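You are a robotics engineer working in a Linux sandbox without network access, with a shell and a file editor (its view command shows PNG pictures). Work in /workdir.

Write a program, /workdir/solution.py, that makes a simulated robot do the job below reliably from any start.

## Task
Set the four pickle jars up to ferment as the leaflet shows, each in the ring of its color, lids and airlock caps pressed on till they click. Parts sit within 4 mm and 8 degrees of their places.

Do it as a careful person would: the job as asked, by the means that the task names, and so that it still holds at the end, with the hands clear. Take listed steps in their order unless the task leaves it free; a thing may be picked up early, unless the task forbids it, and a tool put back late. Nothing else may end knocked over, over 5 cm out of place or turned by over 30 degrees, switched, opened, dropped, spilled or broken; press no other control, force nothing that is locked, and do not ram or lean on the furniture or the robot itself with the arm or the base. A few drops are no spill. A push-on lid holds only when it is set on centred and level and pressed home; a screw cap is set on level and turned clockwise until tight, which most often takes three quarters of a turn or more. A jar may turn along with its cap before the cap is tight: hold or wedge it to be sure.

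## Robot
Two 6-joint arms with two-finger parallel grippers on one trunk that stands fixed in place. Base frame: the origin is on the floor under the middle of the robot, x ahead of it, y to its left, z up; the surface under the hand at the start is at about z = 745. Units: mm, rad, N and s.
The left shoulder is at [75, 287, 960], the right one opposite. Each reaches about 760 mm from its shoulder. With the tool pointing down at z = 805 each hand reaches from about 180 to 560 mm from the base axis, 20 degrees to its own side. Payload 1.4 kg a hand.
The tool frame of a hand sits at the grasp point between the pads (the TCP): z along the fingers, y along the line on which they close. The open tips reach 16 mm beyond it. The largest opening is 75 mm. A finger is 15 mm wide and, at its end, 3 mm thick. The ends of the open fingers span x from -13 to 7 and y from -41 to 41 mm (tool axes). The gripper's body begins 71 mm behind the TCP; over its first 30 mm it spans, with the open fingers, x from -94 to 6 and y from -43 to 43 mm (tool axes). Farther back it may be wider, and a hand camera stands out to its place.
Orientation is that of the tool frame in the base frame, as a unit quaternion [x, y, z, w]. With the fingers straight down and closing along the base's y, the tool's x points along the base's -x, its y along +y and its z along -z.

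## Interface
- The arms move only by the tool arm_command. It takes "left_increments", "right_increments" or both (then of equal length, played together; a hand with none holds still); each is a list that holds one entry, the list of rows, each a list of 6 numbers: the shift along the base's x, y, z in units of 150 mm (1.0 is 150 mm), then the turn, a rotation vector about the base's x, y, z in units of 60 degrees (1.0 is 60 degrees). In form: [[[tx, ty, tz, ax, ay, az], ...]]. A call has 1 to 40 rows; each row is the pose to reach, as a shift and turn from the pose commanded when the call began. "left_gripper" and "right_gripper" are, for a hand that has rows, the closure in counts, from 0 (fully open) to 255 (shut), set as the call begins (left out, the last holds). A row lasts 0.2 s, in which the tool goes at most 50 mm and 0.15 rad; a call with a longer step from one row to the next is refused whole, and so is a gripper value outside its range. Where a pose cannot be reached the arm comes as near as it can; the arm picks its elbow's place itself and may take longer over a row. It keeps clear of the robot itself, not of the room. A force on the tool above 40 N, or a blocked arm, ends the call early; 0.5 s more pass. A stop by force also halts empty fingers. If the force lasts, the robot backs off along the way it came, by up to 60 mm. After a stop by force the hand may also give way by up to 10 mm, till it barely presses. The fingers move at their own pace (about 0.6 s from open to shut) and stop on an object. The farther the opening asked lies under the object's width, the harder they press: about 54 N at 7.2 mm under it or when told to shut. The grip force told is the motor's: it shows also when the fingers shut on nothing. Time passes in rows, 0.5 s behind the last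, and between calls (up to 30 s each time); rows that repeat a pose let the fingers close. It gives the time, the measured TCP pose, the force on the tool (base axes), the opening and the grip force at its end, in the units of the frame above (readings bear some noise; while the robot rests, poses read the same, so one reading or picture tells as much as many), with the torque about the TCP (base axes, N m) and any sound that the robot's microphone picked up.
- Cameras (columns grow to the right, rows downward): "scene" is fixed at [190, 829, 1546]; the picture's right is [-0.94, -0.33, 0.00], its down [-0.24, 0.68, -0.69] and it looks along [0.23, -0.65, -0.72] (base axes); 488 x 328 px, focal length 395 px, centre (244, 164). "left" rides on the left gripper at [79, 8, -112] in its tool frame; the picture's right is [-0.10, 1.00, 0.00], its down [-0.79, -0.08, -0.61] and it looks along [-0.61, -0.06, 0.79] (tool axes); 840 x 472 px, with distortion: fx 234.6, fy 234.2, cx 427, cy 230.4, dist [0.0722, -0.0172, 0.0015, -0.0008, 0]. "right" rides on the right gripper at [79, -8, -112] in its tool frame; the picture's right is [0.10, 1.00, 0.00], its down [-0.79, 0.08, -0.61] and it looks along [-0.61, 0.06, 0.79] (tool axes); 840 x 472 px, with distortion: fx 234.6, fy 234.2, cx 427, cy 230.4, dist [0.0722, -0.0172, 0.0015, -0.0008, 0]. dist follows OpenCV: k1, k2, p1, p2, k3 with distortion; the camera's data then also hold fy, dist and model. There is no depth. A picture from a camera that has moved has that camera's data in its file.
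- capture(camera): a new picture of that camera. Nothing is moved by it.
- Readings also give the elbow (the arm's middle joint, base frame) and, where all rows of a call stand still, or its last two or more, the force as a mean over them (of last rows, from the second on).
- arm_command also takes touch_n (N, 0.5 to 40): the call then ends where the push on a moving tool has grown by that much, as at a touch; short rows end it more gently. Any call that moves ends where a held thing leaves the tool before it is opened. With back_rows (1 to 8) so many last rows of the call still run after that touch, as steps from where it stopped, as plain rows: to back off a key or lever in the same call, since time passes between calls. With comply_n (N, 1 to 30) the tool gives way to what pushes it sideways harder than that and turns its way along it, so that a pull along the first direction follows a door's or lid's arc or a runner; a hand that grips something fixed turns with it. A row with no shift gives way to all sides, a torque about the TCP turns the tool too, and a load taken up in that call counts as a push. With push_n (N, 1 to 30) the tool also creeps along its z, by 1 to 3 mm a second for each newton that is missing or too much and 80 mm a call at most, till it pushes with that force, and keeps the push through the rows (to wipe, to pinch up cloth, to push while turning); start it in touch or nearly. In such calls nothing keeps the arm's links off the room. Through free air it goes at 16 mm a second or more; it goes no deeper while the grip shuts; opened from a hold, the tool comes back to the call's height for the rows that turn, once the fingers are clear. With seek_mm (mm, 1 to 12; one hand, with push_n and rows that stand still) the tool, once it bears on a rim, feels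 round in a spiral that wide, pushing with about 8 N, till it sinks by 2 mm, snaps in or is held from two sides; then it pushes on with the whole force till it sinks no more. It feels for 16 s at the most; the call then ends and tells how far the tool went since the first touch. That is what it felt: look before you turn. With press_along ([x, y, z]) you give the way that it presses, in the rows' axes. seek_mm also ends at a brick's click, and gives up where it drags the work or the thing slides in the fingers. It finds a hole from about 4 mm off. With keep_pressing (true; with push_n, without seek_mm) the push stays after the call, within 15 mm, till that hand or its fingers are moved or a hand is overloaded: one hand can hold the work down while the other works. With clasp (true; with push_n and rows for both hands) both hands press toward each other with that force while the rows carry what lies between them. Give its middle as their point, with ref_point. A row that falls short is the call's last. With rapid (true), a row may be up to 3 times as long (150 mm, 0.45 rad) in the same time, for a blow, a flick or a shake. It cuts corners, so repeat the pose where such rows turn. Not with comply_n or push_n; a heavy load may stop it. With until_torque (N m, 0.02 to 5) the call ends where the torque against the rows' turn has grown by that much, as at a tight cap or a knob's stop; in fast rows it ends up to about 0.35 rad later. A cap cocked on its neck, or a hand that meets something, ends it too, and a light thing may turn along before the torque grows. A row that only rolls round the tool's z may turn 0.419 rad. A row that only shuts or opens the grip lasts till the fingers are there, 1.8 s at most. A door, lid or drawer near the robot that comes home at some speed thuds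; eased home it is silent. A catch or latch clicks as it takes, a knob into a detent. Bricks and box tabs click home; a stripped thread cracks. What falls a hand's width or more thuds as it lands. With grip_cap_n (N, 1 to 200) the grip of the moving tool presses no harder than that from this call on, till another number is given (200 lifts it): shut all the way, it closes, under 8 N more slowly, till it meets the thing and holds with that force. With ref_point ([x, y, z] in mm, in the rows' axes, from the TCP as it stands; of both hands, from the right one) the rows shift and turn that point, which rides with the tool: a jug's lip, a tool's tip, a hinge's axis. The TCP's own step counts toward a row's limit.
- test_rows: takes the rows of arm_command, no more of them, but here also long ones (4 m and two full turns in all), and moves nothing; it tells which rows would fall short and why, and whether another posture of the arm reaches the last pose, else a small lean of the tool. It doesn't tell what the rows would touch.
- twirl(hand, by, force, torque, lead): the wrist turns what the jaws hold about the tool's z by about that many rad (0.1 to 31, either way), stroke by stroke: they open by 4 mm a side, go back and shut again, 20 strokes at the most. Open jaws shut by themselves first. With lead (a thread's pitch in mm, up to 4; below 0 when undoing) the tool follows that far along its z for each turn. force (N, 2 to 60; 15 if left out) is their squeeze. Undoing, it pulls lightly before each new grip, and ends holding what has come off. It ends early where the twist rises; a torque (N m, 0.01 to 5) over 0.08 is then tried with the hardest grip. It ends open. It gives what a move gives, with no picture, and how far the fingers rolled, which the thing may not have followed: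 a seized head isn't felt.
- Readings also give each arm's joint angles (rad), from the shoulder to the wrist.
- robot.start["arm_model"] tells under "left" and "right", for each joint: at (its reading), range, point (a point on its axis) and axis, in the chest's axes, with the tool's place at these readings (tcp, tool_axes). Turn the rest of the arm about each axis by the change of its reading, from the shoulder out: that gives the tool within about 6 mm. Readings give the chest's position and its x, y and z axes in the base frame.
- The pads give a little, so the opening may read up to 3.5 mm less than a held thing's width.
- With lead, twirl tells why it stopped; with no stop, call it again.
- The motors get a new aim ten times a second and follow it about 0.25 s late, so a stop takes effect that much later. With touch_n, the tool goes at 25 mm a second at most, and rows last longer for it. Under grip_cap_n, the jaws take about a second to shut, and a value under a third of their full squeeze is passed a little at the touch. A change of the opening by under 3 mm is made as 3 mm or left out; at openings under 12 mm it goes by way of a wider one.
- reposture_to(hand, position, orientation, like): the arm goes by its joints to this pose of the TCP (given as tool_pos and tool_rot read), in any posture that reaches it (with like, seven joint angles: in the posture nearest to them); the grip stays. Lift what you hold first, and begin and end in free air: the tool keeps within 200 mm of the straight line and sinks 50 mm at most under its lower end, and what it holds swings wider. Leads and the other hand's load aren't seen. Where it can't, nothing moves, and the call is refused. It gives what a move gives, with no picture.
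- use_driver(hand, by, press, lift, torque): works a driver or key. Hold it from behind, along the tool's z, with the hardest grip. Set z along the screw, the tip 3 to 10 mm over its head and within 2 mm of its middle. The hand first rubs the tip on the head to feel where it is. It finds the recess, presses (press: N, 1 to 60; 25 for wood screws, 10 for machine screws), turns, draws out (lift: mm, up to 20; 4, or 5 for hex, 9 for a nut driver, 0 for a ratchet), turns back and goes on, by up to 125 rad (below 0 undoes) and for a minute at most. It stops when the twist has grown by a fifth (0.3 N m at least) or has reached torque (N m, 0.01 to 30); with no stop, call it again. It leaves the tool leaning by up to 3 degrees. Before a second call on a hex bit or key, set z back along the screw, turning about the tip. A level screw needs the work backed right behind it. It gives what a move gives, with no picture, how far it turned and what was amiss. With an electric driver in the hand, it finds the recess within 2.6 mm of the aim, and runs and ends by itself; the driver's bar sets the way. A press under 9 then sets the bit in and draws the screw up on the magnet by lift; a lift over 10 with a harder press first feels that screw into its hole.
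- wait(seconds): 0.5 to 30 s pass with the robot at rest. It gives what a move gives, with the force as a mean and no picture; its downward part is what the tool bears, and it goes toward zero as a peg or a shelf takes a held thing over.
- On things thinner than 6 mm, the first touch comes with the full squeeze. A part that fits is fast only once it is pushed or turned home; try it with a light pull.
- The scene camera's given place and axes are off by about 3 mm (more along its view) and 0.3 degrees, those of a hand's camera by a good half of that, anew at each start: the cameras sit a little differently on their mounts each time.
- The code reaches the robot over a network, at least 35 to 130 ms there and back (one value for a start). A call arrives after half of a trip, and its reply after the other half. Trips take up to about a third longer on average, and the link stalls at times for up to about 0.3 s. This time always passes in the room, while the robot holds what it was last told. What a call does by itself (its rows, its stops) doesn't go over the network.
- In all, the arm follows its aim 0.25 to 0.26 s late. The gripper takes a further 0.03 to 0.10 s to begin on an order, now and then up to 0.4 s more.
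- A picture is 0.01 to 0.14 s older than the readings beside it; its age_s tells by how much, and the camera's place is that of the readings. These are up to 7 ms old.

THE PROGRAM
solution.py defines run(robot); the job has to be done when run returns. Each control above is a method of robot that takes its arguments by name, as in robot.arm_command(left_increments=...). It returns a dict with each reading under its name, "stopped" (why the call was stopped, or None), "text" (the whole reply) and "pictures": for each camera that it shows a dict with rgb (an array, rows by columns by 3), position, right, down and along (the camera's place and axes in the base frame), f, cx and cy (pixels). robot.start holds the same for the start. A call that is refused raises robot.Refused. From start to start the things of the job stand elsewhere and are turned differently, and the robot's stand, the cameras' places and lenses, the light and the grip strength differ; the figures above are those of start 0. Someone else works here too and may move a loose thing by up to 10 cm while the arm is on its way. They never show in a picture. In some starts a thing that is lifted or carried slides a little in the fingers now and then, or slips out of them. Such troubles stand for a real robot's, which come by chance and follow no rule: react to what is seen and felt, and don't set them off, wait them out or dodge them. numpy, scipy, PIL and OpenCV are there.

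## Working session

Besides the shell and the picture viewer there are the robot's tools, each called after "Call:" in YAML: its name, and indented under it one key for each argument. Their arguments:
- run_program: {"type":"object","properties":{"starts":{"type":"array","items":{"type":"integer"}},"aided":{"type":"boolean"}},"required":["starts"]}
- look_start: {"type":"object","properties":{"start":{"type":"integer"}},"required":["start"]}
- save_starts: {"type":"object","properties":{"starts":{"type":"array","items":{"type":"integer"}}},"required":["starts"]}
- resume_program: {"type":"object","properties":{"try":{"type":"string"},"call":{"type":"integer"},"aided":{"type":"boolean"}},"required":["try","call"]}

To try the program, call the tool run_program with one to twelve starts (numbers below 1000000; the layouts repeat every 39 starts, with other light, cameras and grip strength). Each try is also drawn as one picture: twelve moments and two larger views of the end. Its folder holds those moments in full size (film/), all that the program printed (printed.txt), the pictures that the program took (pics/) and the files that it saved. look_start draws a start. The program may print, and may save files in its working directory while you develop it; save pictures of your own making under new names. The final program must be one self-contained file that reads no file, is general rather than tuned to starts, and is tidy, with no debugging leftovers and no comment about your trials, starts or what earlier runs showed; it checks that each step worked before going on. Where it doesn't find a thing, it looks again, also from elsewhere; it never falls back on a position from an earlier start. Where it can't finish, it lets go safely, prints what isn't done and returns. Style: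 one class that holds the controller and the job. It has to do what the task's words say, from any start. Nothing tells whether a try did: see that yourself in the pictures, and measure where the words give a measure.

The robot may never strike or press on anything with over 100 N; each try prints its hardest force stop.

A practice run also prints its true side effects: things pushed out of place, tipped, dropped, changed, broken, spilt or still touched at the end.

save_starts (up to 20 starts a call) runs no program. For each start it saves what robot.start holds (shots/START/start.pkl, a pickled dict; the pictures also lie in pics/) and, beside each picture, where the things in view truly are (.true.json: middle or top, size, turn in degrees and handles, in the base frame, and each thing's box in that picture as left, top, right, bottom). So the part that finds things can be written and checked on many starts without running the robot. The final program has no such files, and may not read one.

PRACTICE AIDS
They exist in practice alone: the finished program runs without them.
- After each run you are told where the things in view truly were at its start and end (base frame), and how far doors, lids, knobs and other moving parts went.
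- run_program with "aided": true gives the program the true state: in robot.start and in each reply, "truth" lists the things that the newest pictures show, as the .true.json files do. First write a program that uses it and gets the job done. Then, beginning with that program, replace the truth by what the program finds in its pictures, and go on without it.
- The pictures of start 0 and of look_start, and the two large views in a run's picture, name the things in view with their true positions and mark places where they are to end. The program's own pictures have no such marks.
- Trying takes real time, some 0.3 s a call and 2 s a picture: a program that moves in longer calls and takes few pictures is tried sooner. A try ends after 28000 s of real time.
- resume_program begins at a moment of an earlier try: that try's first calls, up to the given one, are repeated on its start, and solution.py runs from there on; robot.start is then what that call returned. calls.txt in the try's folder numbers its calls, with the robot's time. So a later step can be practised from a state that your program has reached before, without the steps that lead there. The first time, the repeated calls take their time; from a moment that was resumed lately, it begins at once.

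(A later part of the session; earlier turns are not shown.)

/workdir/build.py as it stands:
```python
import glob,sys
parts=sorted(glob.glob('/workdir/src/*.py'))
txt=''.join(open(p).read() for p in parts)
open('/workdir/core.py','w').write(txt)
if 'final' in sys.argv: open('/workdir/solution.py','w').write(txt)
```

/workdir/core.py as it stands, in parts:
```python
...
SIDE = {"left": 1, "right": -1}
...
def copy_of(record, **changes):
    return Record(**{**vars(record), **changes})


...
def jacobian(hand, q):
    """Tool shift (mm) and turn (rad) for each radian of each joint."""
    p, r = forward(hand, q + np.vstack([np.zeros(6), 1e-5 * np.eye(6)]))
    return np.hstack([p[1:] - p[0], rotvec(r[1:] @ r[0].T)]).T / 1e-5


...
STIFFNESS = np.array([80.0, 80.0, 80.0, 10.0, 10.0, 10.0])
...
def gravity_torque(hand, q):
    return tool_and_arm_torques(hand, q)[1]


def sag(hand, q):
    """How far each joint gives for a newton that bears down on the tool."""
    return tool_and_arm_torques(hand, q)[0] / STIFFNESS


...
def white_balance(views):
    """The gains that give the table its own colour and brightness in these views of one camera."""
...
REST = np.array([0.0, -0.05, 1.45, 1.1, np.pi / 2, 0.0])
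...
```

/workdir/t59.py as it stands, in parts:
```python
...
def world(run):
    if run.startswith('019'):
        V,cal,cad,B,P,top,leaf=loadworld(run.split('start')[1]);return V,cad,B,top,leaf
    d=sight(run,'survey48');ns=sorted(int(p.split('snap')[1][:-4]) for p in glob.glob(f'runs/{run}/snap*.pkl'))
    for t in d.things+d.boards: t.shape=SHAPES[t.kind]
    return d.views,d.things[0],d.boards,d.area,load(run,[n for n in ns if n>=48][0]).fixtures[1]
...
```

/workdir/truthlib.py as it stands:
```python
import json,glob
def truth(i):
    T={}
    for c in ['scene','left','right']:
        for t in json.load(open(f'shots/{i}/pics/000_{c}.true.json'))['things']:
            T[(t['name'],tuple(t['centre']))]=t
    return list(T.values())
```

```bash
cd /workdir && cat src/75_look* src/80_job*
```

```text
    # ---- looking

    def look_round(self):
        """Pictures of the table by the free hands, from above all that may stand there."""
        lift = max([0] + [part.p[2] + part.shape.height - 860 for stack in self.stacks.values() for part in stack])
        fixtures, views = self.fixtures, []
        self.fixtures = fixtures + [obstacle([box((150, 900), (-900, 900), (700, 880 + lift))])]
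        try:
            for arm in sorted(self.arms, key=lambda arm: -self.tool(arm)[0][2]):
                self.travel(arm, REST, None if arm.part else WIDEST)
            for arm in (arm for arm in self.arms if not arm.part):
                lookouts = LOOKOUTS + min(self.setbacks, 2) * self.random.normal(0, [8, 12, 0, 4, 0, 0], LOOKOUTS.shape)
                for lookout in lookouts * [1, SIDE[arm.hand], 1, SIDE[arm.hand], 1, SIDE[arm.hand]]:
                    q = inverse(arm.hand, lookout[:3] + lift * UP, tool_down(*np.radians(lookout[3:])))
                    if joint_room(q) > 0.04 and clearance(arm, q[None], WIDEST, self.obstacles(arm))[0] > 10:
                        self.travel(arm, q)
                        views.append(self.capture(arm))
                self.travel(arm, REST)
        finally:
            self.fixtures = fixtures
        return views

    def learn_room(self, views):
        """Calibrates arms and cameras, and finds the table with the caddy, the boards and the leaflet."""
        calibration = calibrate(views)
        if len(calibration.points) < 60 or calibration.miss > 0.6:
            raise Setback("the pictures do not fit together")
        for arm in self.arms:
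            own = [view for view in views if view.hand == arm.hand]
            arm.error, arm.balance = calibration.errors[arm.hand], arm.balance * white_balance(own)
        for view in views:
            view.smooth = smoothed(view.rgb, self.arms[view.hand == "right"].balance)
            mask_hands(view)
        caddy, wood = find_caddy(views), tint_maps(views, TABLE)["table"]
        if not caddy:
            raise Setback("the caddy is not to be seen")
        top = find_table(wood)
        self.caddy, self.boards = caddy, find_boards(views, top)
        anchor([caddy] + self.boards, views, None, calibration)
        self.leaflet, covered = find_leaflet(wood, top & (ground_heights([caddy] + self.boards) == TABLE))
        self.things, self.area = [caddy], top & ~covered
        self.find_missing(views)
        anchor(self.things + self.boards, views, self.heights(), calibration)
        self.grounds = [TABLE_TOP] + [obstacle([PLANK], board.p, board.r) for board in self.boards]
        self.fixtures = [*BODY, self.leaflet] + [obstacle(SOCKETS, board.p, board.r)
                                                 for board in self.boards if board.kind == "rack"]
        if self.missing():
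            raise Setback("not all the parts are to be seen")

    def heights(self):
        return ground_heights(self.boards + [thing for thing in self.things if thing.seated])

    def missing(self):
        """How many parts of each kind and tint are not known, or much in doubt."""
        sure = [thing for thing in self.things if thing.seated or thing.doubts < 2]
        wanted = [(kind, tint, count - sum(thing.kind == kind and thing.tint == tint for thing in sure))
                  for kind, tint, count in KIT]
        return [each for each in wanted if each[2] > 0]

    def find_missing(self, views):
        self.things += find_parts(self.missing(), views, self.area, self.leaflet, self.heights(),
                                  self.things + self.boards)

    def review(self, views):
        """Brings the caddy, the stacks and the loose parts up to date with new pictures."""
        known = [thing for thing in self.things + self.boards if all(thing is not arm.part for arm in self.arms)]
        for _ in range(2):
            adjust(known, [spread_of(thing, 0.1, 0.1, 0.001) for thing in known], views, [])
        caddy, found = copy_of(self.caddy), find_caddy(views)
        share = refit(caddy, views, [thing for thing in self.things if thing is not self.caddy], (1.5, 0.5, 0.01))
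        self.move_caddy(found if found and support(all_marks(found, views, 1, []))[0] > share + 0.08 else caddy)
        for colour, stack in self.stacks.items():
            while stack and not self.sits_well(stack[-1], colour, nearest_views(views, middle(stack[-1]), 9)):
                self.forget(stack.pop())
        if self.holder():
            return
        for part in [thing for thing in self.things if not thing.seated]:
            near, old = nearest_views(views, middle(part), 9), copy_of(part)
            rate(settle(part, near, self.things, [(1.5, 1, 0.04)]), near, self.things)
            if part.score < 0.8 * old.score or apart(part, old)[0] > 3:
                self.forget(part)
        for kind in PARTS:
            for goal in self.goals(kind):
                self.look_at_place(goal, nearest_views(views, middle(goal), 9))
        self.find_missing(views)

    def move_caddy(self, pose):
        for part in itertools.chain(*self.stacks.values()):
            part.p = np.r_[(pose.p + pose.r @ self.caddy.r.T @ (part.p - self.caddy.p))[:2], part.p[2]]
        move_to(self.caddy, pose)

    def look_at_place(self, goal, views):
        """Finds a part that has come to lie in or on an open place."""
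        for kind, tint, count in self.missing():
            if kind == goal.kind and (kind != "jar" or tint == goal.colour):
                part = thing_at(kind, goal.p, tint=tint)
                share = refit(part, views, self.things, (2, 2, 0.06))
                if rate(part, views, [self.caddy]).match > 0.25 and share > faintest(part) + 0.04:
                    self.things.append(part)
                    if kind in ("jar", "weight") and in_place(part, goal):
                        self.seat(part, goal)

    def forget(self, part):
        self.things = [thing for thing in self.things if thing is not part]

    def sits_well(self, part, colour, views):
        """Whether the top part of a stack is in its place: it is, unless the views clearly tell otherwise."""
        goal = self.goal(part.kind, colour)
        share = refit(part, views, self.things, (1.5, 1.5, 0.03))
        if share > faintest(part) and in_place(part, goal):
            part.p, part.r = np.r_[middle(part)[:2], goal.p[2]], np.eye(3)
            return True
        move_to(part, goal)
        unclear = share < faintest(part) + 0.1 and not part.doubts
        return (unclear or part.kind in CLICKING) and rate(part, views, []).match > 0.2

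    def watch(self, arm, place, anew=False):
        """Has the other hand's camera look at a part's place from the side; anew, from somewhere else."""
        observer, target = self.other(arm), place.goal.p + UP * (GAPS[place.goal.kind] - 12)
        q, eyes = viewpoints(observer, target, (200, 240, 290, 350))
        sight, beside = eyes - target, unit((place.p + place.r @ CAMERA - target)[:2])
        cost = (3 * (unit(sight[:, :2]) @ beside)**2 + norm(sight) / 120 + 4 * (unit(sight)[:, 2] - 0.4)**2
                + posture_cost(q) / 2)
        change = np.abs(q - self.angles(observer)).max(1)
        cost += (change < 0.3) + self.random.uniform(0, 0.5, len(q)) if anew else 0.4 * (change > 0.05)
        still = [thing for thing in self.things if thing is not arm.part]
        stroke = angles_at(arm, place, [0, 35, 70])
        pressed = stroke[0] + FORCES[place.goal.kind] * sag(arm.hand, stroke[0])
        obstacles = [each for angles in stroke for each in arm_obstacles(arm, angles, WIDEST)]
        obstacles += still + self.fixtures + self.grounds + arm_obstacles(arm, pressed, WIDEST, ["keep-out"])
        solids = [placed(drum_solids(thing.shape.blocks), thing.p, thing.r) for thing in still
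                  if thing.kind in PARTS and 30 < norm((thing.p - target)[:2]) < 250]
        solids.append(placed(loft_solids(hand_lofts(arm.hand, arm.grip.width), 2), place.p + UP * 20, place.r))
        best, solids, rim = None, np.concatenate(solids), SPINS[::4, :, 0] * place.goal.shape.radius
        points = np.vstack([target + rim + UP * height for height in (-25, -10, 5, 20)])
        for k in np.argsort(cost)[:300]:
            if best is not None and cost[k] > cost[best]:
                break
            if clearance(observer, q[k:k + 1], WIDEST, obstacles, limit=30.0)[0] > 29:
                cost[k] += 6 * blocked(eyes[k], points, solids).mean()
                best = k if best is None or cost[k] < cost[best] else best
        if best is not None and change[best] > 0.05:
            self.travel(observer, q[best], WIDEST)

    def sight_part(self, arm, part):
        """Looks at a part that a hand is about to take, and at the things round it."""
        giver, old = self.holder(), copy_of(part)
        views = [self.capture(each) for each in (arm, giver) if each]
        spread = (2, 2, 0.05) if giver else (2, 0.4, 0.015)
        share = refit(part, views, self.things, spread)
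        adjust([part], [spread_of(part, *spread)], views, self.things, None if giver else [old])
        if giver:
            self.note_grip(giver, part, giver.grip)
        elif share < faintest(part) or apart(part, old)[0] > 3.5 or is_gone(part, views[0], self.things):
            move_to(part, old)
            self.doubt(part)
        for thing in self.things:
            if not (giver or thing.seated or thing is part) and norm(thing.p - part.p) < 200 and is_gone(
                    thing, views[0], self.things):
                self.doubt(thing)
        return apart(part, old)

    def find_load(self, arm, views, others, spread):
        """Fits a held part; where it shows poorly, it may have slid and swung between the pads."""
        part, (p, axes) = arm.part, self.tool(arm)
        held, share, sound = copy_of(part), refit(part, views, others, spread), self.grips_well(arm, arm.grip)
        if sound and share > faintest(part) + 0.08:
            return
        others, least = [other for other in others if other is not part], max(share + 0.1, 0.55) * sound
        pinch, down = p + 12 * axes[:, 2], unit(axes[:, 1] * axes[2, 1] - UP)
        for by, r in itertools.product(np.arange(0, part.shape.height / 2, 8),
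                                       rot(np.outer(np.arange(-7, 8) * 0.2, axes[:, 1]))):
            pose = copy_of(held, p=pinch + r @ (held.p + by * down - pinch), r=r @ held.r)
            share = refit(pose, views, others, (2, 2, 0.06))
            if share > least:
                least = share
                move_to(part, pose)

    def check_load(self, arm):
        """Looks whether a part that was just lifted has shifted much in the fingers."""
        held = copy_of(arm.part)
        self.find_load(arm, [self.capture(arm)], self.things, (1, 1, 0.02))
        if (apart(arm.part, held) > [6, 0.15]).any():
            self.note_grip(arm, arm.part, arm.grip)
        else:
            move_to(arm.part, held)

    def doubt(self, thing):
        """Calls for a new look round, unless one has already found the thing unmoved."""
        thing.doubts += 1
        if thing.doubts < 2:
            raise Setback(f"the {thing.kind} does not show where it was")

    def sight_load(self, arm, goal):
        """Measures the held part and what it is to sit on with both cameras, and renews the goal."""
        part, views = arm.part, [self.capture(each) for each in (arm, self.other(arm))]
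        base = copy_of(goal.base, shape=VENTED_LID if part.kind == "cap" else goal.base.shape)
        level, others = thing_at(base.kind, base.p), [thing for thing in self.things if thing is not goal.base]
        spreads = (1.5, 1.5, 0.02 if part.kind in SMALL else 0.035), (1.5, 0.5, 0.008)
        refit(part, views[:1], others + [base], (1.5, 1.5, 0.01))
        settle(base, views[:1], others, spreads[1:])
        register(views[1], [base, part], others + [base])
        self.find_load(arm, views, others + [base], spreads[0])
        if refit(base, views, others, spreads[1]) < 0.4 or norm(base.p - level.p) > 6:
            move_to(base, goal.base)
            self.doubt(goal.base)
        adjust([part, base], [spread_of(thing, *spread) for thing, spread in zip((part, base), spreads)],
               views, others, [part, level])
        if base.kind == "caddy":
            self.move_caddy(base)
        for each in self.stacks[goal.colour]:
            each.p = np.r_[(base.p + base.r[:, 2] * SEATS[part.kind])[:2], each.p[2]]
        move_to(goal, self.goal(part.kind, goal.colour))
        self.note_grip(arm, part, arm.grip)

    # ---- planning

    def loose(self, kind):
        return [thing for thing in self.things if thing.kind == kind and not thing.seated]

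    def goals(self, kind):
        """The open places for a kind of part, those farthest from the arm that fetches them first."""
        goals = [self.goal(kind, colour) for colour, stack in self.stacks.items() if len(stack) == PARTS.index(kind)]
        side = "left" if sum(part.p[1] - self.caddy.p[1] for part in self.loose(kind)) > 0 else "right"
        return sorted(goals, key=lambda goal: -norm(goal.p - arm_base(side)))

    def goal(self, kind, colour):
        """A part as it is to sit on a stack, and the thing that it sits on."""
        base = self.caddy if kind == "jar" else self.stacks[colour][BASES[kind]]
        at = RING_PLACES[colour] if kind == "jar" else (0, 0)
        return thing_at(kind, base.p + base.r @ [*at, SEATS[kind]], colour=colour, base=base)

    def suits(self, part, goal):
        return part.kind == goal.kind and (part.kind != "jar" or part.tint == goal.colour)

    def picking(self, arm, part, grip, brush):
        """The stance for taking a part; with brush, the hand may touch other loose parts."""
        near = [thing for thing in self.things if thing is not part and (thing.seated or not brush)]
        pick = stance(arm, part, grip, grip.wide, self.grounds, near + self.fixtures)
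        return pick and copy_of(pick, cost=pick.cost + part.doubts)

    def plan(self, goal, brush):
        """How to get a part to a goal: the pick (None for a held part), the hand-over if any, and the place."""
        holder = self.holder()
        parts = [part for part in ([holder.part] if holder else self.loose(goal.kind)) if self.suits(part, goal)]
        still = [thing for thing in self.things if not (holder and thing is holder.part)] + self.fixtures
        if not parts:
            return None
        place = holder and placing(holder, goal, holder.grip, self.grounds, still, -1.0)
        if place:
            return Record(pick=None, meeting=None, place=place)
        places = self.ranked(placing(arm, goal, grip, self.grounds, still)
                             for arm in self.arms if arm is not holder for grip in grips(goal.kind))
        best = None
        for place in [] if holder else places:
            if best and place.cost + 0.3 > best.cost:
                break
            for pick in self.ranked(self.picking(place.arm, part, place.grip, brush) for part in parts)[:1]:
                if not best or pick.cost + place.cost < best.cost:
                    best = Record(pick=pick, meeting=None, place=place, cost=pick.cost + place.cost)
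        if best:
            return best
        picks = [Record(arm=holder, grip=holder.grip, cost=0)] if holder else self.ranked(
            self.picking(arm, part, grip, brush) for arm in self.arms for part in parts for grip in grips(goal.kind))
        pairs = [(pick, place) for pick in picks[:30] for place in places if pick.arm is not place.arm]
        for pick, place in sorted(pairs, key=lambda pair: pair[0].cost + pair[0].grip.cost / 4 + pair[1].cost)[:400]:
            poses = meeting(pick, place, still + self.grounds, 4 if holder else 7)
            if poses:
                return Record(pick=None if holder else pick, meeting=poses, place=place)
        return None

    def ranked(self, stances):
        """The stances that there are, the cheapest first; after setbacks, chance varies the choice."""
        stances = [each for each in stances if each]
        for each in stances:
            each.cost += self.random.uniform(0, 0.6 * self.setbacks)
        return sorted(stances, key=lambda each: each.cost)
```

```bash
cd /workdir && cat src/85_act* src/99*; cat sn.py st.py; cat t54.py t63.py t59.py
```

```text
    # ---- handling

    def fetch(self, arm, part, grip, pose):
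        """Takes a part from where it lies, or from the other hand unless it has shifted in there."""
        giver = self.holder()
        ahead = (rim_points(part.kind) @ part.r.T + part.p - pose.p - 16 * pose.r[:, 2]) @ pose.way
        clear = np.clip(ahead.max() + 10, 30 if giver else 0, 50)
        self.travel(arm, angles_at(arm, pose, clear + APPROACH), grip.wide)
        for _ in range(3):
            self.hover(arm, pose, clear)
            change = self.sight_part(arm, part)
            pose = gripping(part, grip, pose)
            if giver and (change > [5, 0.14]).any():
                self.rise(arm, 40, pose.way)
                return
            if change[0] < 1.5 and norm(np.cross(self.tool(arm)[0] - pose.p, pose.way)) < 2:
                break
        self.descend(arm, pose, clear, 0)
        for _ in range(3):
            if (self.tool(arm)[0] - pose.p) @ pose.way > 1.5:
                self.send(arm, [arm.aim + self.shortfall(arm, angles_at(arm, pose, 0))])
        self.send(arm, [arm.aim], 0)
        if not self.grips_well(arm, grip):
            part.doubts += 1
            self.let_go(arm, grip.wide, pose.way)
            raise Setback(f"the fingers have missed the {part.kind}")
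        self.note_grip(arm, part, grip)
        part.doubts, arm.taken_at = 0, self.setbacks
        if giver:
            self.let_go(giver, giver.grip.wide, -self.tool(giver)[1][:, 2])
        else:
            self.rise(arm, 55, pose.way)
            self.check_load(arm)

    def hand_over(self, giver, grip, poses):
        taker = self.other(giver)
        self.travel(giver, angles_at(giver, poses[0], 0))
        self.fetch(taker, giver.part, grip, gripping(giver.part, grip, poses[1]))

    def deliver(self, arm, place):
        """Lines the held part up over its place and sets it in, unless it has shifted in the hand."""
        part, goal, gap, pose = arm.part, place.goal, GAPS[arm.part.kind] - place.drop, place
        self.travel(arm, angles_at(arm, place, gap + APPROACH))
        self.watch(arm, place)
        hovering, aside = False, np.zeros(3)
        for attempt in range(14):
            self.sight_load(arm, goal)
            pose = gripping(thing_at(part.kind, goal.p + aside + place.drop * UP), arm.grip, pose)
            shifted = norm(pose.p - place.p) > 7 or norm(rotvec(pose.r @ place.r.T)) > 0.12
            if shifted or not self.grips_well(arm, arm.grip):
                return
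            lined_up = norm((part.p - goal.p - aside)[:2]) < min(0.6 + 0.2 * attempt, 2) and part.r[2, 2] > 0.999
            if not (hovering and lined_up):
                self.hover(arm, pose, gap)
                hovering = True
            elif self.insert(arm, pose, goal, place.drop):
                self.seat(part, goal)
                self.let_go(arm, arm.grip.loose)
                if not self.sits_well(part, goal.colour, [self.capture(each) for each in self.arms]):
                    raise Setback(f"the {part.kind} does not show in its place")
                self.setbacks = 0
                return
            else:
                self.rise(arm, goal.p[2] + GAPS[part.kind] + APPROACH - part.p[2])
                self.watch(arm, place, anew=True)
                hovering, aside = False, self.random.normal(0, [0.6, 0.6, 0])
        raise Setback(f"the {part.kind} does not go into its place")

    def insert(self, arm, pose, goal, drop):
        """Lowers the held part into its place and presses it home; tells whether it got there.

        It goes on only once it is past the rim, as the soft arm drags sideways what stops it.
        """
        part, gap, self.sounds = arm.part, GAPS[arm.part.kind], []
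        entered = goal.p[2] + gap - ENTRY + 3.5
        self.descend(arm, pose, gap - drop, gap - drop - ENTRY)
        for force in NUDGES[part.kind]:
            if part.p[2] > entered and norm((part.p - goal.p)[:2]) < 4.5:
                self.push(arm, force)
        if part.p[2] > entered:
            return False
        try:
            self.descend(arm, pose, gap - drop - ENTRY, -2)
            for force in PUSHES[part.kind]:
                if not self.clicked() and abs(part.p[2] - goal.p[2]) < (6 if force > 10 else 12):
                    self.push(arm, force)
        except Setback:
            if not (arm.part and self.is_home(part, goal)):
                raise
        return self.is_home(part, goal)

    def clicked(self):
        return any("snap" in sound for sound in self.sounds)

    def is_home(self, part, goal):
        if part.kind in CLICKING:
            return self.clicked()
        return -12 < part.p[2] - goal.p[2] < {"jar": 3.5, "weight": 17, "airlock": 5.5}[part.kind]

    def push(self, arm, force):
        """One stroke down and back that ends in about this force (N), or in as much as the robot permits."""
        q = self.angles(arm)
        for share in np.linspace(1, 0.3, 8):
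            lead = share * force * sag(arm.hand, q)
            peak = q + lead + self.friction(arm, q) * np.tanh(lead / 0.02)
            stroke = [*np.linspace(arm.aim, peak, 4)[1:], peak, peak, *np.linspace(peak, arm.aim, 3)[1:]]
            if self.permits(arm, stroke):
                self.send(arm, stroke)
                return

    def seat(self, part, goal):
        move_to(part, goal)
        part.seated, part.doubts, goal.base.doubts = True, 0, 0
        self.stacks[goal.colour].append(part)

    def put_down(self, arm):
        """Sets the held part down on a free and level place near by."""
        part, still, heights, base = arm.part, self.obstacles(arm), self.heights(), arm_base(arm.hand)
        level = ndimage.minimum_filter(heights * self.area, 29) == ndimage.maximum_filter(heights, 29)
        spots = np.dstack([GRID, heights])[level][::7]
        spots = spots[np.min([distance(spots + 20 * UP, thing) for thing in still], 0) > 55]
        spots = spots[np.argsort(norm(spots - base - [330, 0, -200]) + norm(spots - part.p) / 2)[:150:10]]
        for drop, tilt in itertools.product((0, 6, 15, 30), (0, np.pi / 2, -np.pi / 2, np.pi)):
            for spot in spots:
                r = turn(2, np.arctan2(*(spot - base)[1::-1])) @ turn(1, tilt)
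                lying = thing_at(part.kind, spot + UP * (drop - (rim_points(part.kind) @ r[2]).min()), r)
                pose = stance(arm, lying, arm.grip, arm.grip.loose, self.grounds, still, 0.0)
                if pose:
                    self.travel(arm, angles_at(arm, pose, 12 + APPROACH))
                    self.hover(arm, pose, 12)
                    self.descend(arm, pose, 12, -3)
                    self.let_go(arm, arm.grip.loose, pose.way)
                    return
        raise Setback(f"there is no room to put the {part.kind} down")

    # ---- the job

    def step(self, kind):
        """Takes one part of a kind a stage further: into a hand, into the other hand or into its place."""
        for arm in self.arms:
            if arm.adrift:
                self.travel(arm, REST)
        holder = self.holder()
        plans = (self.plan(goal, brush) for brush in (False, True) for goal in self.goals(kind))
        plan = next((plan for plan in plans if plan), None)
        if holder and not (plan and self.grips_well(holder, holder.grip) and self.setbacks < holder.taken_at + 2):
            self.put_down(holder)
            raise Setback(f"the {kind} has to be taken anew")
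        if not plan:
            for part in self.loose(kind):
                part.doubts += 1
            raise Setback(f"no {kind} is to be seen within reach")
        if plan.pick:
            self.fetch(plan.pick.arm, plan.pick.part, plan.pick.grip, plan.pick)
        elif plan.meeting:
            self.hand_over(holder, plan.place.grip, plan.meeting)
        else:
            self.deliver(holder, plan.place)

    def withdraw(self):
        """Gets the hands clear of whatever they were doing."""
        if all(arm.part for arm in self.arms):
            self.let_go(self.arms[0], self.arms[0].grip.wide, -self.tool(self.arms[0])[1][:, 2])
        for arm in self.arms:
            if self.tool(arm)[0][2] < 950 and self.caddy:
                self.rise(arm, 70)

    def survey(self):
        self.withdraw()
        views = self.look_round()
        self.review(views) if self.caddy else self.learn_room(views)

    def run(self):
        informed = False
        for _ in range(160):
            try:
                if not informed:
                    self.survey()
                    informed = True
                done = min(map(len, self.stacks.values()))
                if done == len(PARTS):
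                    break
                self.step(PARTS[done])
            except (Setback, ValueError, self.robot.Refused) as trouble:
                print("Setback:", trouble)
                informed, self.setbacks = False, self.setbacks + 1
                if self.setbacks > 7:
                    break
        self.finish()

    def finish(self):
        """Lets go of what is still held, moves both hands clear and says what is not done."""
        for action in [self.withdraw] + [functools.partial(self.park, arm) for arm in self.arms]:
            try:
                action()
            except (Setback, ValueError, self.robot.Refused) as trouble:
                print("Setback:", trouble)
        for colour, stack in self.stacks.items():
            if len(stack) < len(PARTS):
                print(f"Not done in the {colour} ring:", ", ".join(PARTS[len(stack):]))

    def park(self, arm):
        if arm.part:
            self.put_down(arm)
        self.travel(arm, REST)


def run(robot):
    Fermenter(robot).run()
# offline: controller from a snapshot (angles = aims unless the reading was saved)
from tl import *
import core
def load(run,n):
    d=pickle.load(open(f'/workdir/runs/{run}/snap{n}.pkl','rb'))
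    f=Fermenter.__new__(Fermenter);vars(f).update(d)
    if 'reading0' in d: f.reading=d['reading0']
    else:
        f.reading={}
        for a in f.arms: f.reading.update({a.hand+'_joint angles':np.insert(a.aim,2,0),a.hand+'_tool_pos':forward(a.hand,a.aim)[0],a.hand+'_grip_width':a.grip.width if a.part else 75.})
    return f
def sight(run,name):
    d=pickle.load(open(f'/workdir/runs/{run}/{name}.pkl','rb'));V=[]
    for v in d['views']:
        v=Record(**v);v.smooth=cv2.imdecode(v.png,1);v.rgb=v.smooth;v.free=cv2.imdecode(v.free,0);V.append(v)
    d['views']=V;return Record(**d)
def show(things,view,others=(),mm=45,S=300,at=None,raw=False):
    p=middle(things[0]) if at is None else at
    uv,d=project(view,p);w=mm*view.focal[0]/max(d,1);k=S/(2*w)
    M=np.array([[k,0,S/2-k*uv[0]],[0,k,S/2-k*uv[1]]])
    im=cv2.warpAffine(view.smooth[...,::-1].copy(),M,(S,S),flags=cv2.INTER_CUBIC)
    for t,col in zip([] if raw else things,[(0,255,0),(255,255,0),(255,0,255)]*9):
        m=edge_marks(t,view,1,cover(t,view,list(others)))
        if m is not None:
            for u in m.pixels@M[:,:2].T+M[:,2]: cv2.circle(im,(int(u[0]*8),int(u[1]*8)),9,col,-1,cv2.LINE_AA,3)
    return im
import sys,re,glob,collections
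C=collections.defaultdict(list)
for f in sys.argv[1:]:
    kind=None
    for l in open(f+'/log.txt'):
        m=re.match(r'\d+ DELIVER (\w+)',l)
        if m: kind=m[1];C[kind].append('')
        elif kind and l.startswith('    load'): C[kind][-1]+='.'
        elif kind and l.startswith('    pressed'): C[kind][-1]+='+' if 'True' in l else 'X'
for k,v in C.items(): print(k,' '.join(v))
from sn import *
run,n=sys.argv[1:3]
d=sight(run,'survey'+n)
f=load(run,[x for x in sorted(int(p.split('snap')[1][:-4]) for p in __import__('glob').glob(f'runs/{run}/snap*.pkl')) if x>=int(n)][0])
V=d.views
# top view of table plane
pts=np.dstack([GRID,np.full(GRID.shape[:2],TABLE+float(sys.argv[3]))])
tot=0;w=0
for v in V:
    c,s=sample(v,pts);k=s*300.**2/np.maximum(np.sum((pts-v.position)**2,-1),200**2);tot=tot+c*k[...,None];w=w+k
im=np.uint8(tot/(w[...,None]+1e-6))
im[~d.area]//=2
S=3
im=cv2.resize(im[::-1,::-1,::-1].copy(),None,fx=S,fy=S,interpolation=cv2.INTER_CUBIC)
px=lambda p:(int((760-p[1])/CELL*S),int((902-p[0])/CELL*S))
for t in d.things:
    if t.kind in PARTS: cv2.putText(im,t.kind[0],px(middle(t)),0,0.6,(255,0,0),2)
L=f.fixtures[1];cv2.line(im,px(L.p+L.r[:,1]*215),px(L.p-L.r[:,1]*215),(0,0,255),1)
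cv2.imwrite('v/a.png',im)
# carry paths: rise above the higher end, retreat toward the robot
from sn import *
import glob,re,core,collections
S=collections.defaultdict(list)
for run in [r[5:] for r in sorted(glob.glob('runs/030_start*'))][::int(sys.argv[1])]:
    seen=set()
    for l in open(f'runs/{run}/log.txt'):
        m=re.match(r'(\d+) DELIVER (\w+) (\w+)',l)
        if not m or (m[2],m[3]) in seen: continue
        seen.add((m[2],m[3]));f=load(run,m[1]);a=f.holder()
        if f.tool(a)[0][2]>960: continue
        plan=f.plan(f.goal(m[2],m[3]),False)
        if not plan or plan.meeting: continue
        goal=angles_at(a,plan.place,GAPS[m[2]]-plan.place.drop+APPROACH);t=time.time()
        ob=[t for t in f.things if t is not a.part]+f.fixtures+f.grounds
        path=route(a,f.angles(a),goal,f.opening(a),ob,load_of(a.part,a.grip));t=time.time()-t
        q,way=resample(a.hand,path,5);p=forward(a.hand,q)[0]
        S[m[2]].append([p[:,2].max()-p[[0,-1],2].max(),p[[0,-1],0].min()-p[:,0].min(),way[-1],clearance(a,q[8:-8],f.opening(a),ob,load_of(a.part,a.grip)).min() if len(q)>16 else 25,t])
for k,v in S.items(): v=np.array(v);print(k,len(v),'mean',v.mean(0),'max',v.max(0),'minclear',v[:,3].min().round())
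# detector regression over all first surveys
from sn import *
from truthlib import truth
import glob,core,os
def check(run,P,area):
    s=int(run.split('start')[1])%39;T=truth(s)[1:]
    A=np.array([t['centre'] for t in T]);M=np.array([middle(p) for p in P]);K=[t['name'].split()[-1] for t in T]
    D=norm(A[:,None]-M)+1000*np.array([[p.kind!=k for p in P] for k in K]);j=D.argmin(1);ok=D.min(1)<40
    z=A[:,0]+1j*A[:,1];w=M[j,0]+1j*M[j,1];c=np.polyfit(z[ok],w[ok],1);res=np.abs(np.polyval(c,z)-w)
    tl=[np.degrees(np.arccos(P[k].r[2,2])) for k in j]
    bad=[f"{k[:3]}({t['centre'][0]:.0f},{t['centre'][1]:.0f}):{r:.1f},{M[i,2]-t['centre'][2]:.0f},{a:.0f}/{t['tilt']}" for t,k,r,i,a in zip(T,K,res,j,tl) if r>2.5 or abs(a-t['tilt'])>6 or abs(M[i,2]-t['centre'][2])>3]
    return 'n%d '%len(P)+' '.join(bad)+' | a '+' '.join('%d/%d'%(100*p.match,100*p.support) for p in P if p.kind=='airlock')+' min '+' '.join(k[0]+'%d'%(100*min([p.support for p in P if p.kind==k] or [0])) for k in PARTS)
def world(run):
    if run.startswith('019'):
        V,cal,cad,B,P,top,leaf=loadworld(run.split('start')[1]);return V,cad,B,top,leaf
    d=sight(run,'survey48');ns=sorted(int(p.split('snap')[1][:-4]) for p in glob.glob(f'runs/{run}/snap*.pkl'))
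    for t in d.things+d.boards: t.shape=SHAPES[t.kind]
    return d.views,d.things[0],d.boards,d.area,load(run,[n for n in ns if n>=48][0]).fixtures[1]
RUNS=[r[5:] for r in sorted(glob.glob('runs/019_start*')+glob.glob('runs/02[789]_start*')+glob.glob('runs/0[3-9]?_start*')+['runs/024_start53','runs/024_start72']) if os.path.exists(r+'/survey48.pkl') or '019' in r]
if __name__=='__main__':
  runs=RUNS[int(sys.argv[1])::2] if sys.argv[1] in '01' else sys.argv[1:]
  for run in runs:
    V,cad,B,area,leaf=world(run);t=time.time()
    P=find_parts(KIT,V,area,leaf,ground_heights([cad]+B),[cad]+B)
    print(run,'%.0fs'%(time.time()-t),check(run,P,area),flush=True)
```

```bash
cd /workdir && export OMP_NUM_THREADS=1 && python3 build.py && grep -n "def give" -A8 /tmp/src_031/*.py | head -20; grep -n "give(" /tmp/src_031/*.py
cat > t69.py <<'E'
from core import *
import importlib.util,glob
src=''.join(open(p).read() for p in sorted(glob.glob('/tmp/src_031/*.py')));old={};exec(src,old)
np.set_printoptions(precision=4,suppress=True)
for q in (REST,REST+[0.3,0.5,0.2,-0.4,0.3,0.4]):
    print(sag('left',q), gravity_torque('left',q), old['gravity_torque']('left',q))
    print(jacobian('left',q)[2]/1000/STIFFNESS)
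E
python3 t69.py; ls runs/032_start76 | tr '\n' ' ' | cut -c1-600; cat tl.py truthlib.py | head -60
```

```text
/tmp/src_031/70_control.py:148:    def give(self, arm, q, force):
/tmp/src_031/70_control.py-149-        """How far the command has to lead the joints for the tool to exert this force."""
/tmp/src_031/70_control.py-150-        return jacobian(arm.hand, q)[:3].T @ force / 1000 / STIFFNESS
/tmp/src_031/70_control.py-151-
/tmp/src_031/70_control.py-152-    def trim_index(self, arm):
/tmp/src_031/70_control.py-153-        return (arm.sense > 0).astype(int), np.arange(6)
/tmp/src_031/70_control.py-154-
/tmp/src_031/70_control.py-155-    def bearing(self, arm, q):
/tmp/src_031/70_control.py-156-        return self.give(arm, q, UP * WEIGHTS[arm.part.kind]) if arm.part else 0.0
/tmp/src_031/70_control.py:148:    def give(self, arm, q, force):
/tmp/src_031/70_control.py:156:        return self.give(arm, q, UP * WEIGHTS[arm.part.kind]) if arm.part else 0.0
/tmp/src_031/85_act.py:105:        lead = self.give(arm, q, -force * UP)
[ 0.      0.0041  0.0042  0.0109 -0.     -0.    ] [ 0.      5.1865  5.6067  0.9563 -0.      0.    ] [ 0.      5.1865  5.6067  0.9563 -0.      0.    ]
[ 0.     -0.0041 -0.0042 -0.0109  0.      0.    ]
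[ 0.      0.005   0.0035  0.0042 -0.0031  0.0006] [ 0.      9.0497  5.3882  0.526  -0.1721  0.    ] [ 0.      9.0497  5.3882  0.526  -0.1721  0.    ]
[ 0.     -0.005  -0.0035 -0.0042  0.0031 -0.0006]
calls.txt film film.png log.txt pics printed.txt sight100.pkl sight103.pkl sight110.pkl sight113.pkl sight115.pkl sight117.pkl sight122.pkl sight127.pkl sight130.pkl sight133.pkl sight136.pkl sight139.pkl sight142.pkl sight149.pkl sight152.pkl sight154.pkl sight156.pkl sight160.pkl sight164.pkl sight167.pkl sight170.pkl sight173.pkl sight180.pkl sight183.pkl sight188.pkl sight193.pkl sight196.pkl sight199.pkl sight202.pkl sight205.pkl sight212.pkl sight216.pkl sight220.pkl sight224.pkl sight227.pkl sight230.pkl sight233.pkl sight239.pkl sight242.pkl sight246.pkl sight251.pkl sight254.pkl sight
# offline helpers
import pickle,time,sys
from core import *
np.set_printoptions(precision=2,suppress=True,linewidth=200)
def clear_of_hands(view):
    width, height = view.size
    pixels = np.mgrid[4:height:8, 4:width:8][::-1].reshape(2, -1).T
    rays = np.c_[unproject(view, pixels), np.ones(len(pixels))] @ view.rotation.T
    hidden = blocked(view.position, view.position + 900 * rays, view.hands).reshape(height // 8, -1)
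    return np.uint8(cv2.resize(np.float32(hidden), (width, height)) < 0.02)
def mkview(l,lag=0.):
    p=l['pic'];h=l['h'];R=np.array([p['right'],p['down'],p['along']]).T;u,_,v=np.linalg.svd(R);R=u@v
    free=np.full(p['rgb'].shape[:2],255,np.uint8)
    poly=np.array([[350,180],[505,180],[640,305],[590,410],[560,472],[320,472],[285,410],[220,310]])
    cv2.fillPoly(free,[poly],0)
    return Record(hand=h,q=np.delete(l['r'][h+'_joint angles'],2),lag=lag,rgb=p['rgb'],told=(np.array(p['position']),R),position=np.array(p['position']),rotation=R,focal=np.array([p['f'],p['fy']]),centre=np.array([p['cx'],p['cy']]),dist=np.array(p['dist']),free=free,opening=l['r'][h+'_grip_width'],reading=l['r'])
def loadviews(run):
    log=pickle.load(open(f'/workdir/runs/{run}/log.pkl','rb'));V=[];qc={}
    for l in log:
        if l['kind']=='move': qc[l['h']]=l['qc']
        else:
            v=mkview(l); v.lag=qc[l['h']]-v.q if l['h'] in qc else 0.; V.append(v)
    return V
def setposes(V,err,slack=None):
    for k,v in enumerate(V):
        v.position,v.rotation=camera_pose(v,err.reshape(2,-1)[int(v.hand=='right')])
        if slack is not None and k<len(slack): v.position=v.position+slack[k,:3];v.rotation=rot(slack[k,3:])@v.rotation
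def prep(V):
    for v in V: v.size=np.array(v.rgb.shape[1::-1]);v.smooth=smoothed(v.rgb,np.ones(3));v.free=clear_of_hands(v)
    for h in SIDE:
        U=[v for v in V if v.hand==h];b=white_balance(U)
        for v in U: v.smooth=smoothed(v.rgb,b);v.balance=b
def thing(kind,centre,yaw=0,axis=UP):
    r=align(UP,unit(axis))@turn(2,np.radians(yaw))
    return thing_at(kind,np.array(centre,float)-r[:,2]*SHAPES[kind].height/2,r)
def draw(things,view,box=None,s=4,col=(0,255,0)):
    pts=[outline(t,view.position)[0] for t in things];uv,d=project(view,np.vstack(pts));uv=uv[d>0]
    if box is None:
        c=project(view,middle(things[0]))[0];w=max(np.abs(project(view,pts[0])[0]-c).max()*1.25,12)
    else: c,w=box
    S=s if s>20 else int(2*w*s);k=S/(2*w)
    M=np.array([[-k,0,S/2+k*c[0]],[0,-k,S/2+k*c[1]]])
    im=cv2.warpAffine(view.rgb[...,::-1].copy(),M,(S,S),flags=cv2.INTER_CUBIC)
    for u in uv@M[:,:2].T+M[:,2]:
        if 0<=u[0]<S and 0<=u[1]<S: cv2.circle(im,(int(u[0]*8),int(u[1]*8)),8,col,-1,cv2.LINE_AA,3)
    return im
def sheet(ims,n,name='v/a.png'):
    ims=list(ims);ims+=[ims[0]*0]*(-len(ims)%n)
    cv2.imwrite('/workdir/'+name,np.vstack([np.hstack(ims[i:i+n]) for i in range(0,len(ims),n)]))

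def survey(run):
    import os
    f=f'/workdir/runs/{run}/cal.pkl'
    if os.path.exists(f): V,cal=pickle.load(open(f,'rb'))
    else:
        V=pickle.load(open(f'/workdir/runs/{run}/views.pkl','rb'))
        for v in V: v.free=clear_of_hands(v)
        cal=calibrate(V);print(run,'median',cal.miss,len(cal.points))
        pickle.dump((V,cal),open(f,'wb'))
    prep(V);return V,cal
```

```bash
cd /workdir && export OMP_NUM_THREADS=1 && (python3 t59.py 0 > /tmp/d0.txt 2>&1 &) ; cat t67.py; cat t68.py | head -40; head -c 1500 base_det.txt
```

```text
from t59 import *
points=np.insert(patch((300,750),(-550,550))[::23],2,TABLE,1)
def level(V):
    c=np.vstack([c[s] for c,s in (sample(v,points) for v in V)]);return np.median(c[tints('table')[colour_code(c)]>0.5][:,1])
for run in sys.argv[1:]:
    V,cad,B,area,leaf=world(run);T=sight(run,'survey48').things
    def report(V,name):
        for t in T:
            if t.kind in PARTS: t.shape=SHAPES[t.kind];rate(t,nearest_views(V,middle(t),9),T)
        print(run,name,' '.join(k[0]+'%d/%d'%tuple(100*np.mean([[t.match,t.support] for t in T if t.kind==k],0)) for k in PARTS),'jars',[int(100*t.match) for t in T if t.kind=='jar'],flush=True)
    report(V,'as is ')
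    for tgt in (120,130):
        g={h:tgt/level([v for v in V if v.hand==h]) for h in SIDE}
        report([copy_of(v,smooth=cv2.transform(v.smooth,np.eye(3)*g[v.hand])) for v in V],'cam%d'%tgt)
from t59 import *
import collections
S=collections.defaultdict(list)
for run in RUNS:
    if run<'029': continue
    for t in sight(run,'survey48').things:
        if t.kind in PARTS: S[t.kind+' '+t.tint].append((getattr(t,"strength",1),t.match,t.support))
for k,v in S.items():
    v=np.sort(np.array(v),0)*100;print(k,len(v),'strength',v[:5,0].round(),np.median(v[:,0]).round(),'match',v[:5,1].round(),np.median(v[:,1]).round(),'support',v[:5,2].round(),np.median(v[:,2]).round())
rows=[]
for run in ('032_start116','030_start55'):
  d=sight(run,'survey48')
  for t in [t for t in d.things if t.kind=='jar']:
    vs=nearest_views(d.views,middle(t),9);pts=core_points('jar')@t.r.T+t.p
    print(t.tint,{k:x for k in PALETTE if (x:=round(float(colour_votes(vs,pts,tints(k)).mean()),2))>0.04})
    rows.append(np.hstack([show([t],v,mm=70,S=150,raw=True) for v in vs[:9]]))
cv2.imwrite('v/a.png',np.vstack(rows))
019_start14 14s n20  | a 87/56 73/59 71/58 89/52 min j49 w56 l73 a52 c71
019_start16 13s n20  | a 88/58 89/56 66/64 70/58 min j62 w56 l75 a56 c77
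019_start22 12s n20  | a 82/58 81/58 66/62 68/60 min j54 w64 l79 a58 c81
019_start23 12s n20  | a 74/57 74/55 64/54 68/52 min j52 w64 l68 a52 c70
019_start27 15s n20  | a 70/58 85/50 70/54 65/51 min j51 w60 l69 a50 c70
019_start32 15s n20  | a 76/61 73/62 83/57 68/61 min j56 w64 l79 a57 c75
019_start33 15s n20  | a 79/56 85/53 76/53 78/50 min j54 w58 l69 a50 c75
019_start37 13s n20  | a 77/64 75/59 74/58 83/55 min j57 w69 l79 a55 c75
019_start4 10s n20  | a 74/58 70/58 81/54 71/57 min j54 w56 l78 a54 c78
019_start7 14s n20  | a 78/54 58/59 88/48 58/53 min j56 w53 l71 a48 c70
024_start53 11s n20 air(737,-427):16.2,-1,94/90 air(429,-582):2.9,-1,89/90 air(588,-507):3.0,-0,0/0 air(369,-508):2.9,0,0/0 lid(637,-357):2.5,-0,1/0 | a 68/60 69/59 72/53 63/49 min j51 w59 l78 a49 c72
024_start72 11s n20  | a 75/59 75/56 84/53 72/55 min j56 w60 l66 a53 c78
027_start43 11s n20  | a 61/57 56/59 57/57 68/49 min j49 w56 l76 a49 c78
027_start57 9s n20  | a 71/66 70/60 69/59 63/56 min j58 w54 l79 a56 c64
027_start61 8s n20 jar(671,258):0.9,-3,17/17 | a 84/58 71/60 80/57 66/60 min j53 w62 l79 a57 c79
027_start62 13s n19 jar(489,528):107.0,25,20/90 | a 65/60 58/61 54/55 52/56 min j53 w61 l69 a55 c71
027_start66 9s n20  | a 75/63 81/59 70/60 67/58 min j61 w62 l74 a58 c75
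028_start39 10s n20  | a 76/62 74/59 78/57 73/57 min j54 w66 l79 a57 c76
028_start40
```

```bash
cd /workdir && export OMP_NUM_THREADS=1 && pkill -f t59.py; python3 - <<'E'
s=open('t59.py').read()
s=s.replace("    V,cad,B,area,leaf=world(run);t=time.time()\n","""    V,cad,B,area,leaf=world(run);t=time.time()
    g={h:white_balance([v for v in V if v.hand==h]) for h in SIDE}
    V=[copy_of(v,smooth=cv2.transform(v.smooth,np.diag(g[v.hand]))) for v in V]
""")
open('t59.py','w').write(s)
E
(python3 t59.py 0 > /tmp/d0.txt 2>&1 &) ; python3 t59.py 1 > /tmp/d1.txt 2>&1; sleep 15; cat /tmp/d0.txt /tmp/d1.txt | sort | cut -c1-190
```

```text
019_start14 20s n20  | a 76/58 84/54 72/56 85/50 min j49 w56 l73 a50 c71
019_start16 16s n20  | a 71/61 84/56 84/53 71/56 min j62 w56 l75 a53 c77
019_start22 18s n20  | a 81/57 80/57 68/61 70/58 min j55 w63 l79 a57 c81
019_start23 18s n20 jar(670,332):0.7,-3,22/20 | a 77/54 73/52 68/52 72/50 min j53 w66 l68 a50 c69
019_start27 20s n20  | a 71/56 74/53 84/48 69/50 min j50 w61 l69 a48 c73
019_start32 21s n20  | a 75/60 76/58 81/56 72/59 min j57 w64 l80 a56 c75
019_start33 20s n20  | a 80/56 87/54 77/53 80/52 min j56 w59 l70 a52 c75
019_start37 16s n20  | a 77/62 74/57 75/57 84/53 min j57 w69 l79 a53 c75
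019_start4 14s n20  | a 75/59 83/55 72/58 71/57 min j56 w55 l77 a55 c79
019_start7 28s n20  | a 69/55 82/51 64/51 84/45 min j55 w54 l70 a45 c75
024_start53 27s n20  | a 71/60 70/59 71/56 79/53 min j53 w58 l77 a53 c73
024_start72 17s n20  | a 75/58 75/54 83/51 74/53 min j56 w60 l68 a51 c77
027_start43 18s n20  | a 66/60 69/58 64/58 79/51 min j52 w58 l76 a51 c79
027_start57 13s n20  | a 74/63 72/59 71/58 68/56 min j60 w55 l80 a56 c64
027_start61 20s n20  | a 83/57 71/59 79/56 66/58 min j52 w63 l79 a56 c79
027_start62 22s n20 jar(670,332):0.4,-3,22/20 | a 73/57 72/55 69/52 63/53 min j53 w62 l69 a52 c68
027_start66 15s n20  | a 74/61 80/57 72/59 69/58 min j62 w65 l75 a57 c75
028_start39 14s n20  | a 76/60 74/59 74/57 78/55 min j55 w66 l79 a55 c76
028_start40 16s n20  | a 86/56 74/57 82/53 75/52 min j59 w61 l77 a52 c67
028_start44 15s n20  | a 74/61 68/62 86/55 71/58 min j58 w66 l80 a55 c75
028_start46 28s n20  | a 76/57 77/53 69/53 86/46 min j57 w56 l72 a46 c76
028_start59 16s n20  | a 75/60 74/60 71/60 77/57 min j59 w54 l79 a57 c76
028_start65 17s n20  | a 72/56 71/55 81/52 64/56 min j58 w61 l77 a52 c66
028_start71 23s n20  | a 82/55 61/59 61/59 63/57 min j59 w57 l76 a55 c76
028_start92 20s n20  | a 83/54 73/56 71/55 83/48 min j53 w58 l72 a48 c72
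029_start41 16s n20  | a 75/58 68/53 69/52 69/52 min j58 w65 l71 a52 c75
029_start42 14s n20  | a 74/59 73/59 73/58 69/59 min j56 w52 l76 a58 c79
029_start45 18s n20  | a 73/54 71/52 85/48 73/50 min j54 w63 l73 a48 c70
029_start47 20s n20  | a 79/54 73/54 78/51 66/55 min j58 w57 l77 a51 c72
029_start65 18s n20  | a 71/56 81/52 69/55 63/57 min j59 w62 l75 a52 c66
029_start71 25s n20  | a 81/56 62/60 61/59 64/57 min j51 w58 l77 a56 c76
029_start77 13s n20  | a 69/60 67/59 63/60 60/59 min j61 w68 l78 a59 c71
030_start48 12s n20  | a 75/61 69/59 73/57 74/53 min j62 w64 l74 a53 c78
030_start50 13s n20  | a 80/56 84/53 77/55 76/52 min j63 w63 l75 a52 c72
030_start51 15s n20  | a 84/57 76/56 75/56 67/54 min j57 w58 l75 a54 c72
030_start54 16s n20  | a 88/54 79/56 76/56 73/57 min j56 w59 l78 a54 c79
030_start55 19s n20  | a 79/55 87/53 82/53 74/54 min j62 w55 l74 a53 c78
030_start56 24s n20  | a 87/53 73/57 73/54 87/49 min j55 w59 l73 a49 c77
030_start58 16s n20  | a 82/55 74/56 69/55 71/53 min j58 w62 l77 a53 c73
030_start69 16s n20  | a 73/59 69/56 70/53 79/50 min j53 w62 l77 a50 c78
032_start116 20s n20  | a 80/55 71/56 71/54 75/52 min j56 w53 l76 a52 c69
032_start60 22s n20  | a 74/58 69/57 70/56 67/51 min j52 w62 l72 a51 c75
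032_start64 18s n20  | a 73/58 70/59 75/57 71/55 min j51 w59 l75 a55 c66
032_start70 14s n20  | a 75/53 77/52 74/49 70/49 min j58 w65 l74 a49 c70
032_start73 16s n20  | a 72/59 71/60 69/57 65/57 min j54 w63 l77 a57 c80
032_start74 18s n20  | a 75/56 81/50 73/49 75/49 min j50 w56 l73 a49 c73
032_start76 19s n20  | a 74/63 77/54 75/54 82/51 min j56 w63 l76 a51 c75
```

```bash
cd /workdir && export OMP_NUM_THREADS=1 && cat truthlib.py; grep -l "f.plan\|\.plan(" t*.py; python3 -c "
from truthlib import truth
for t in truth(37): print(t)
" | cut -c1-260
```

```text
import json,glob
def truth(i):
    T={}
    for c in ['scene','left','right']:
        for t in json.load(open(f'shots/{i}/pics/000_{c}.true.json'))['things']:
            T[(t['name'],tuple(t['centre']))]=t
    return list(T.values())
t33.py
t48.py
t51.py
t63.py
{'name': 'fermenting caddy', 'centre': [411.0, -111.0, 762.0], 'size': [200.0, 200.0, 35.0], 'yaw': -88.0, 'tilt': 0, 'foot_top_z': [745.0, 780.0], 'box': [436, 120, 583, 237]}
{'name': 'cucumber pickle jar', 'centre': [550.0, 160.0, 804.0], 'size': [60.0, 60.0, 98.0], 'yaw': -173.0, 'tilt': 0, 'foot_top_z': [755.0, 853.0], 'box': [587, 250, 652, 309]}
{'name': 'pickling weight', 'centre': [419.0, 182.0, 768.0], 'size': [44.0, 44.0, 26.0], 'yaw': 117.0, 'tilt': 0, 'foot_top_z': [755.0, 781.0], 'box': [643, 201, 677, 224]}
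{'name': 'airlock', 'centre': [387.0, -537.0, 760.0], 'size': [30.0, 30.0, 60.0], 'yaw': -180.0, 'tilt': 90, 'foot_top_z': [739.0, 781.0], 'box': [210, 126, 258, 151]}
{'name': 'carrot pickle jar', 'centre': [428.0, 318.0, 804.0], 'size': [60.0, 60.0, 98.0], 'yaw': 37.0, 'tilt': 0, 'foot_top_z': [755.0, 853.0], 'box': [707, 212, 742, 253]}
{'name': 'pickling weight', 'centre': [391.0, 80.0, 768.0], 'size': [44.0, 44.0, 26.0], 'yaw': 62.0, 'tilt': 0, 'foot_top_z': [755.0, 781.0], 'box': [596, 180, 629, 205]}
{'name': 'airlock', 'centre': [440.0, -559.0, 775.0], 'size': [30.0, 30.0, 60.0], 'yaw': 27.0, 'tilt': 0, 'foot_top_z': [745.0, 805.0], 'box': [205, 162, 245, 190]}
{'name': 'cabbage pickle jar', 'centre': [529.0, 303.0, 804.0], 'size': [60.0, 60.0, 98.0], 'yaw': -22.0, 'tilt': 0, 'foot_top_z': [755.0, 853.0], 'box': [660, 252, 725, 310]}
{'name': 'pickling weight', 'centre': [339.0, 319.0, 768.0], 'size': [44.0, 44.0, 26.0], 'yaw': 22.0, 'tilt': 0, 'foot_top_z': [755.0, 781.0]}
{'name': 'airlock', 'centre': [275.0, -435.0, 775.0], 'size': [30.0, 30.0, 60.0], 'yaw': 12.0, 'tilt': 0, 'foot_top_z': [745.0, 805.0], 'box': [259, 48, 302, 81]}
{'name': 'lemon pickle jar', 'centre': [581.0, 58.0, 800.0], 'size': [60.0, 60.0, 98.0], 'yaw': -83.0, 'tilt': 15, 'foot_top_z': [743.0, 857.0], 'box': [539, 254, 579, 294]}
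{'name': 'pickling weight', 'centre': [346.0, 204.0, 768.0], 'size': [44.0, 44.0, 26.0], 'yaw': -98.0, 'tilt': 0, 'foot_top_z': [755.0, 781.0], 'box': [687, 162, 728, 190]}
{'name': 'airlock', 'centre': [290.0, -508.0, 785.0], 'size': [30.0, 30.0, 60.0], 'yaw': 31.0, 'tilt': 0, 'foot_top_z': [755.0, 815.0], 'box': [186, 51, 241, 86]}
{'name': 'fermenting lid', 'centre': [572.0, -274.0, 764.0], 'size': [60.0, 60.0, 26.0], 'yaw': 2.0, 'tilt': 13, 'foot_top_z': [744.0, 785.0], 'box': [387, 235, 416, 257]}
{'name': 'airlock cap', 'centre': [285.0, -261.0, 758.0], 'size': [36.0, 36.0, 12.0], 'yaw': -150.0, 'tilt': 25, 'foot_top_z': [743.0, 773.0], 'box': [410, 79, 436, 110]}
{'name': 'fermenting lid', 'centre': [549.0, -401.0, 768.0], 'size': [60.0, 60.0, 26.0], 'yaw': 13.0, 'tilt': 0, 'foot_top_z': [755.0, 781.0], 'box': [324, 218, 337, 228]}
```

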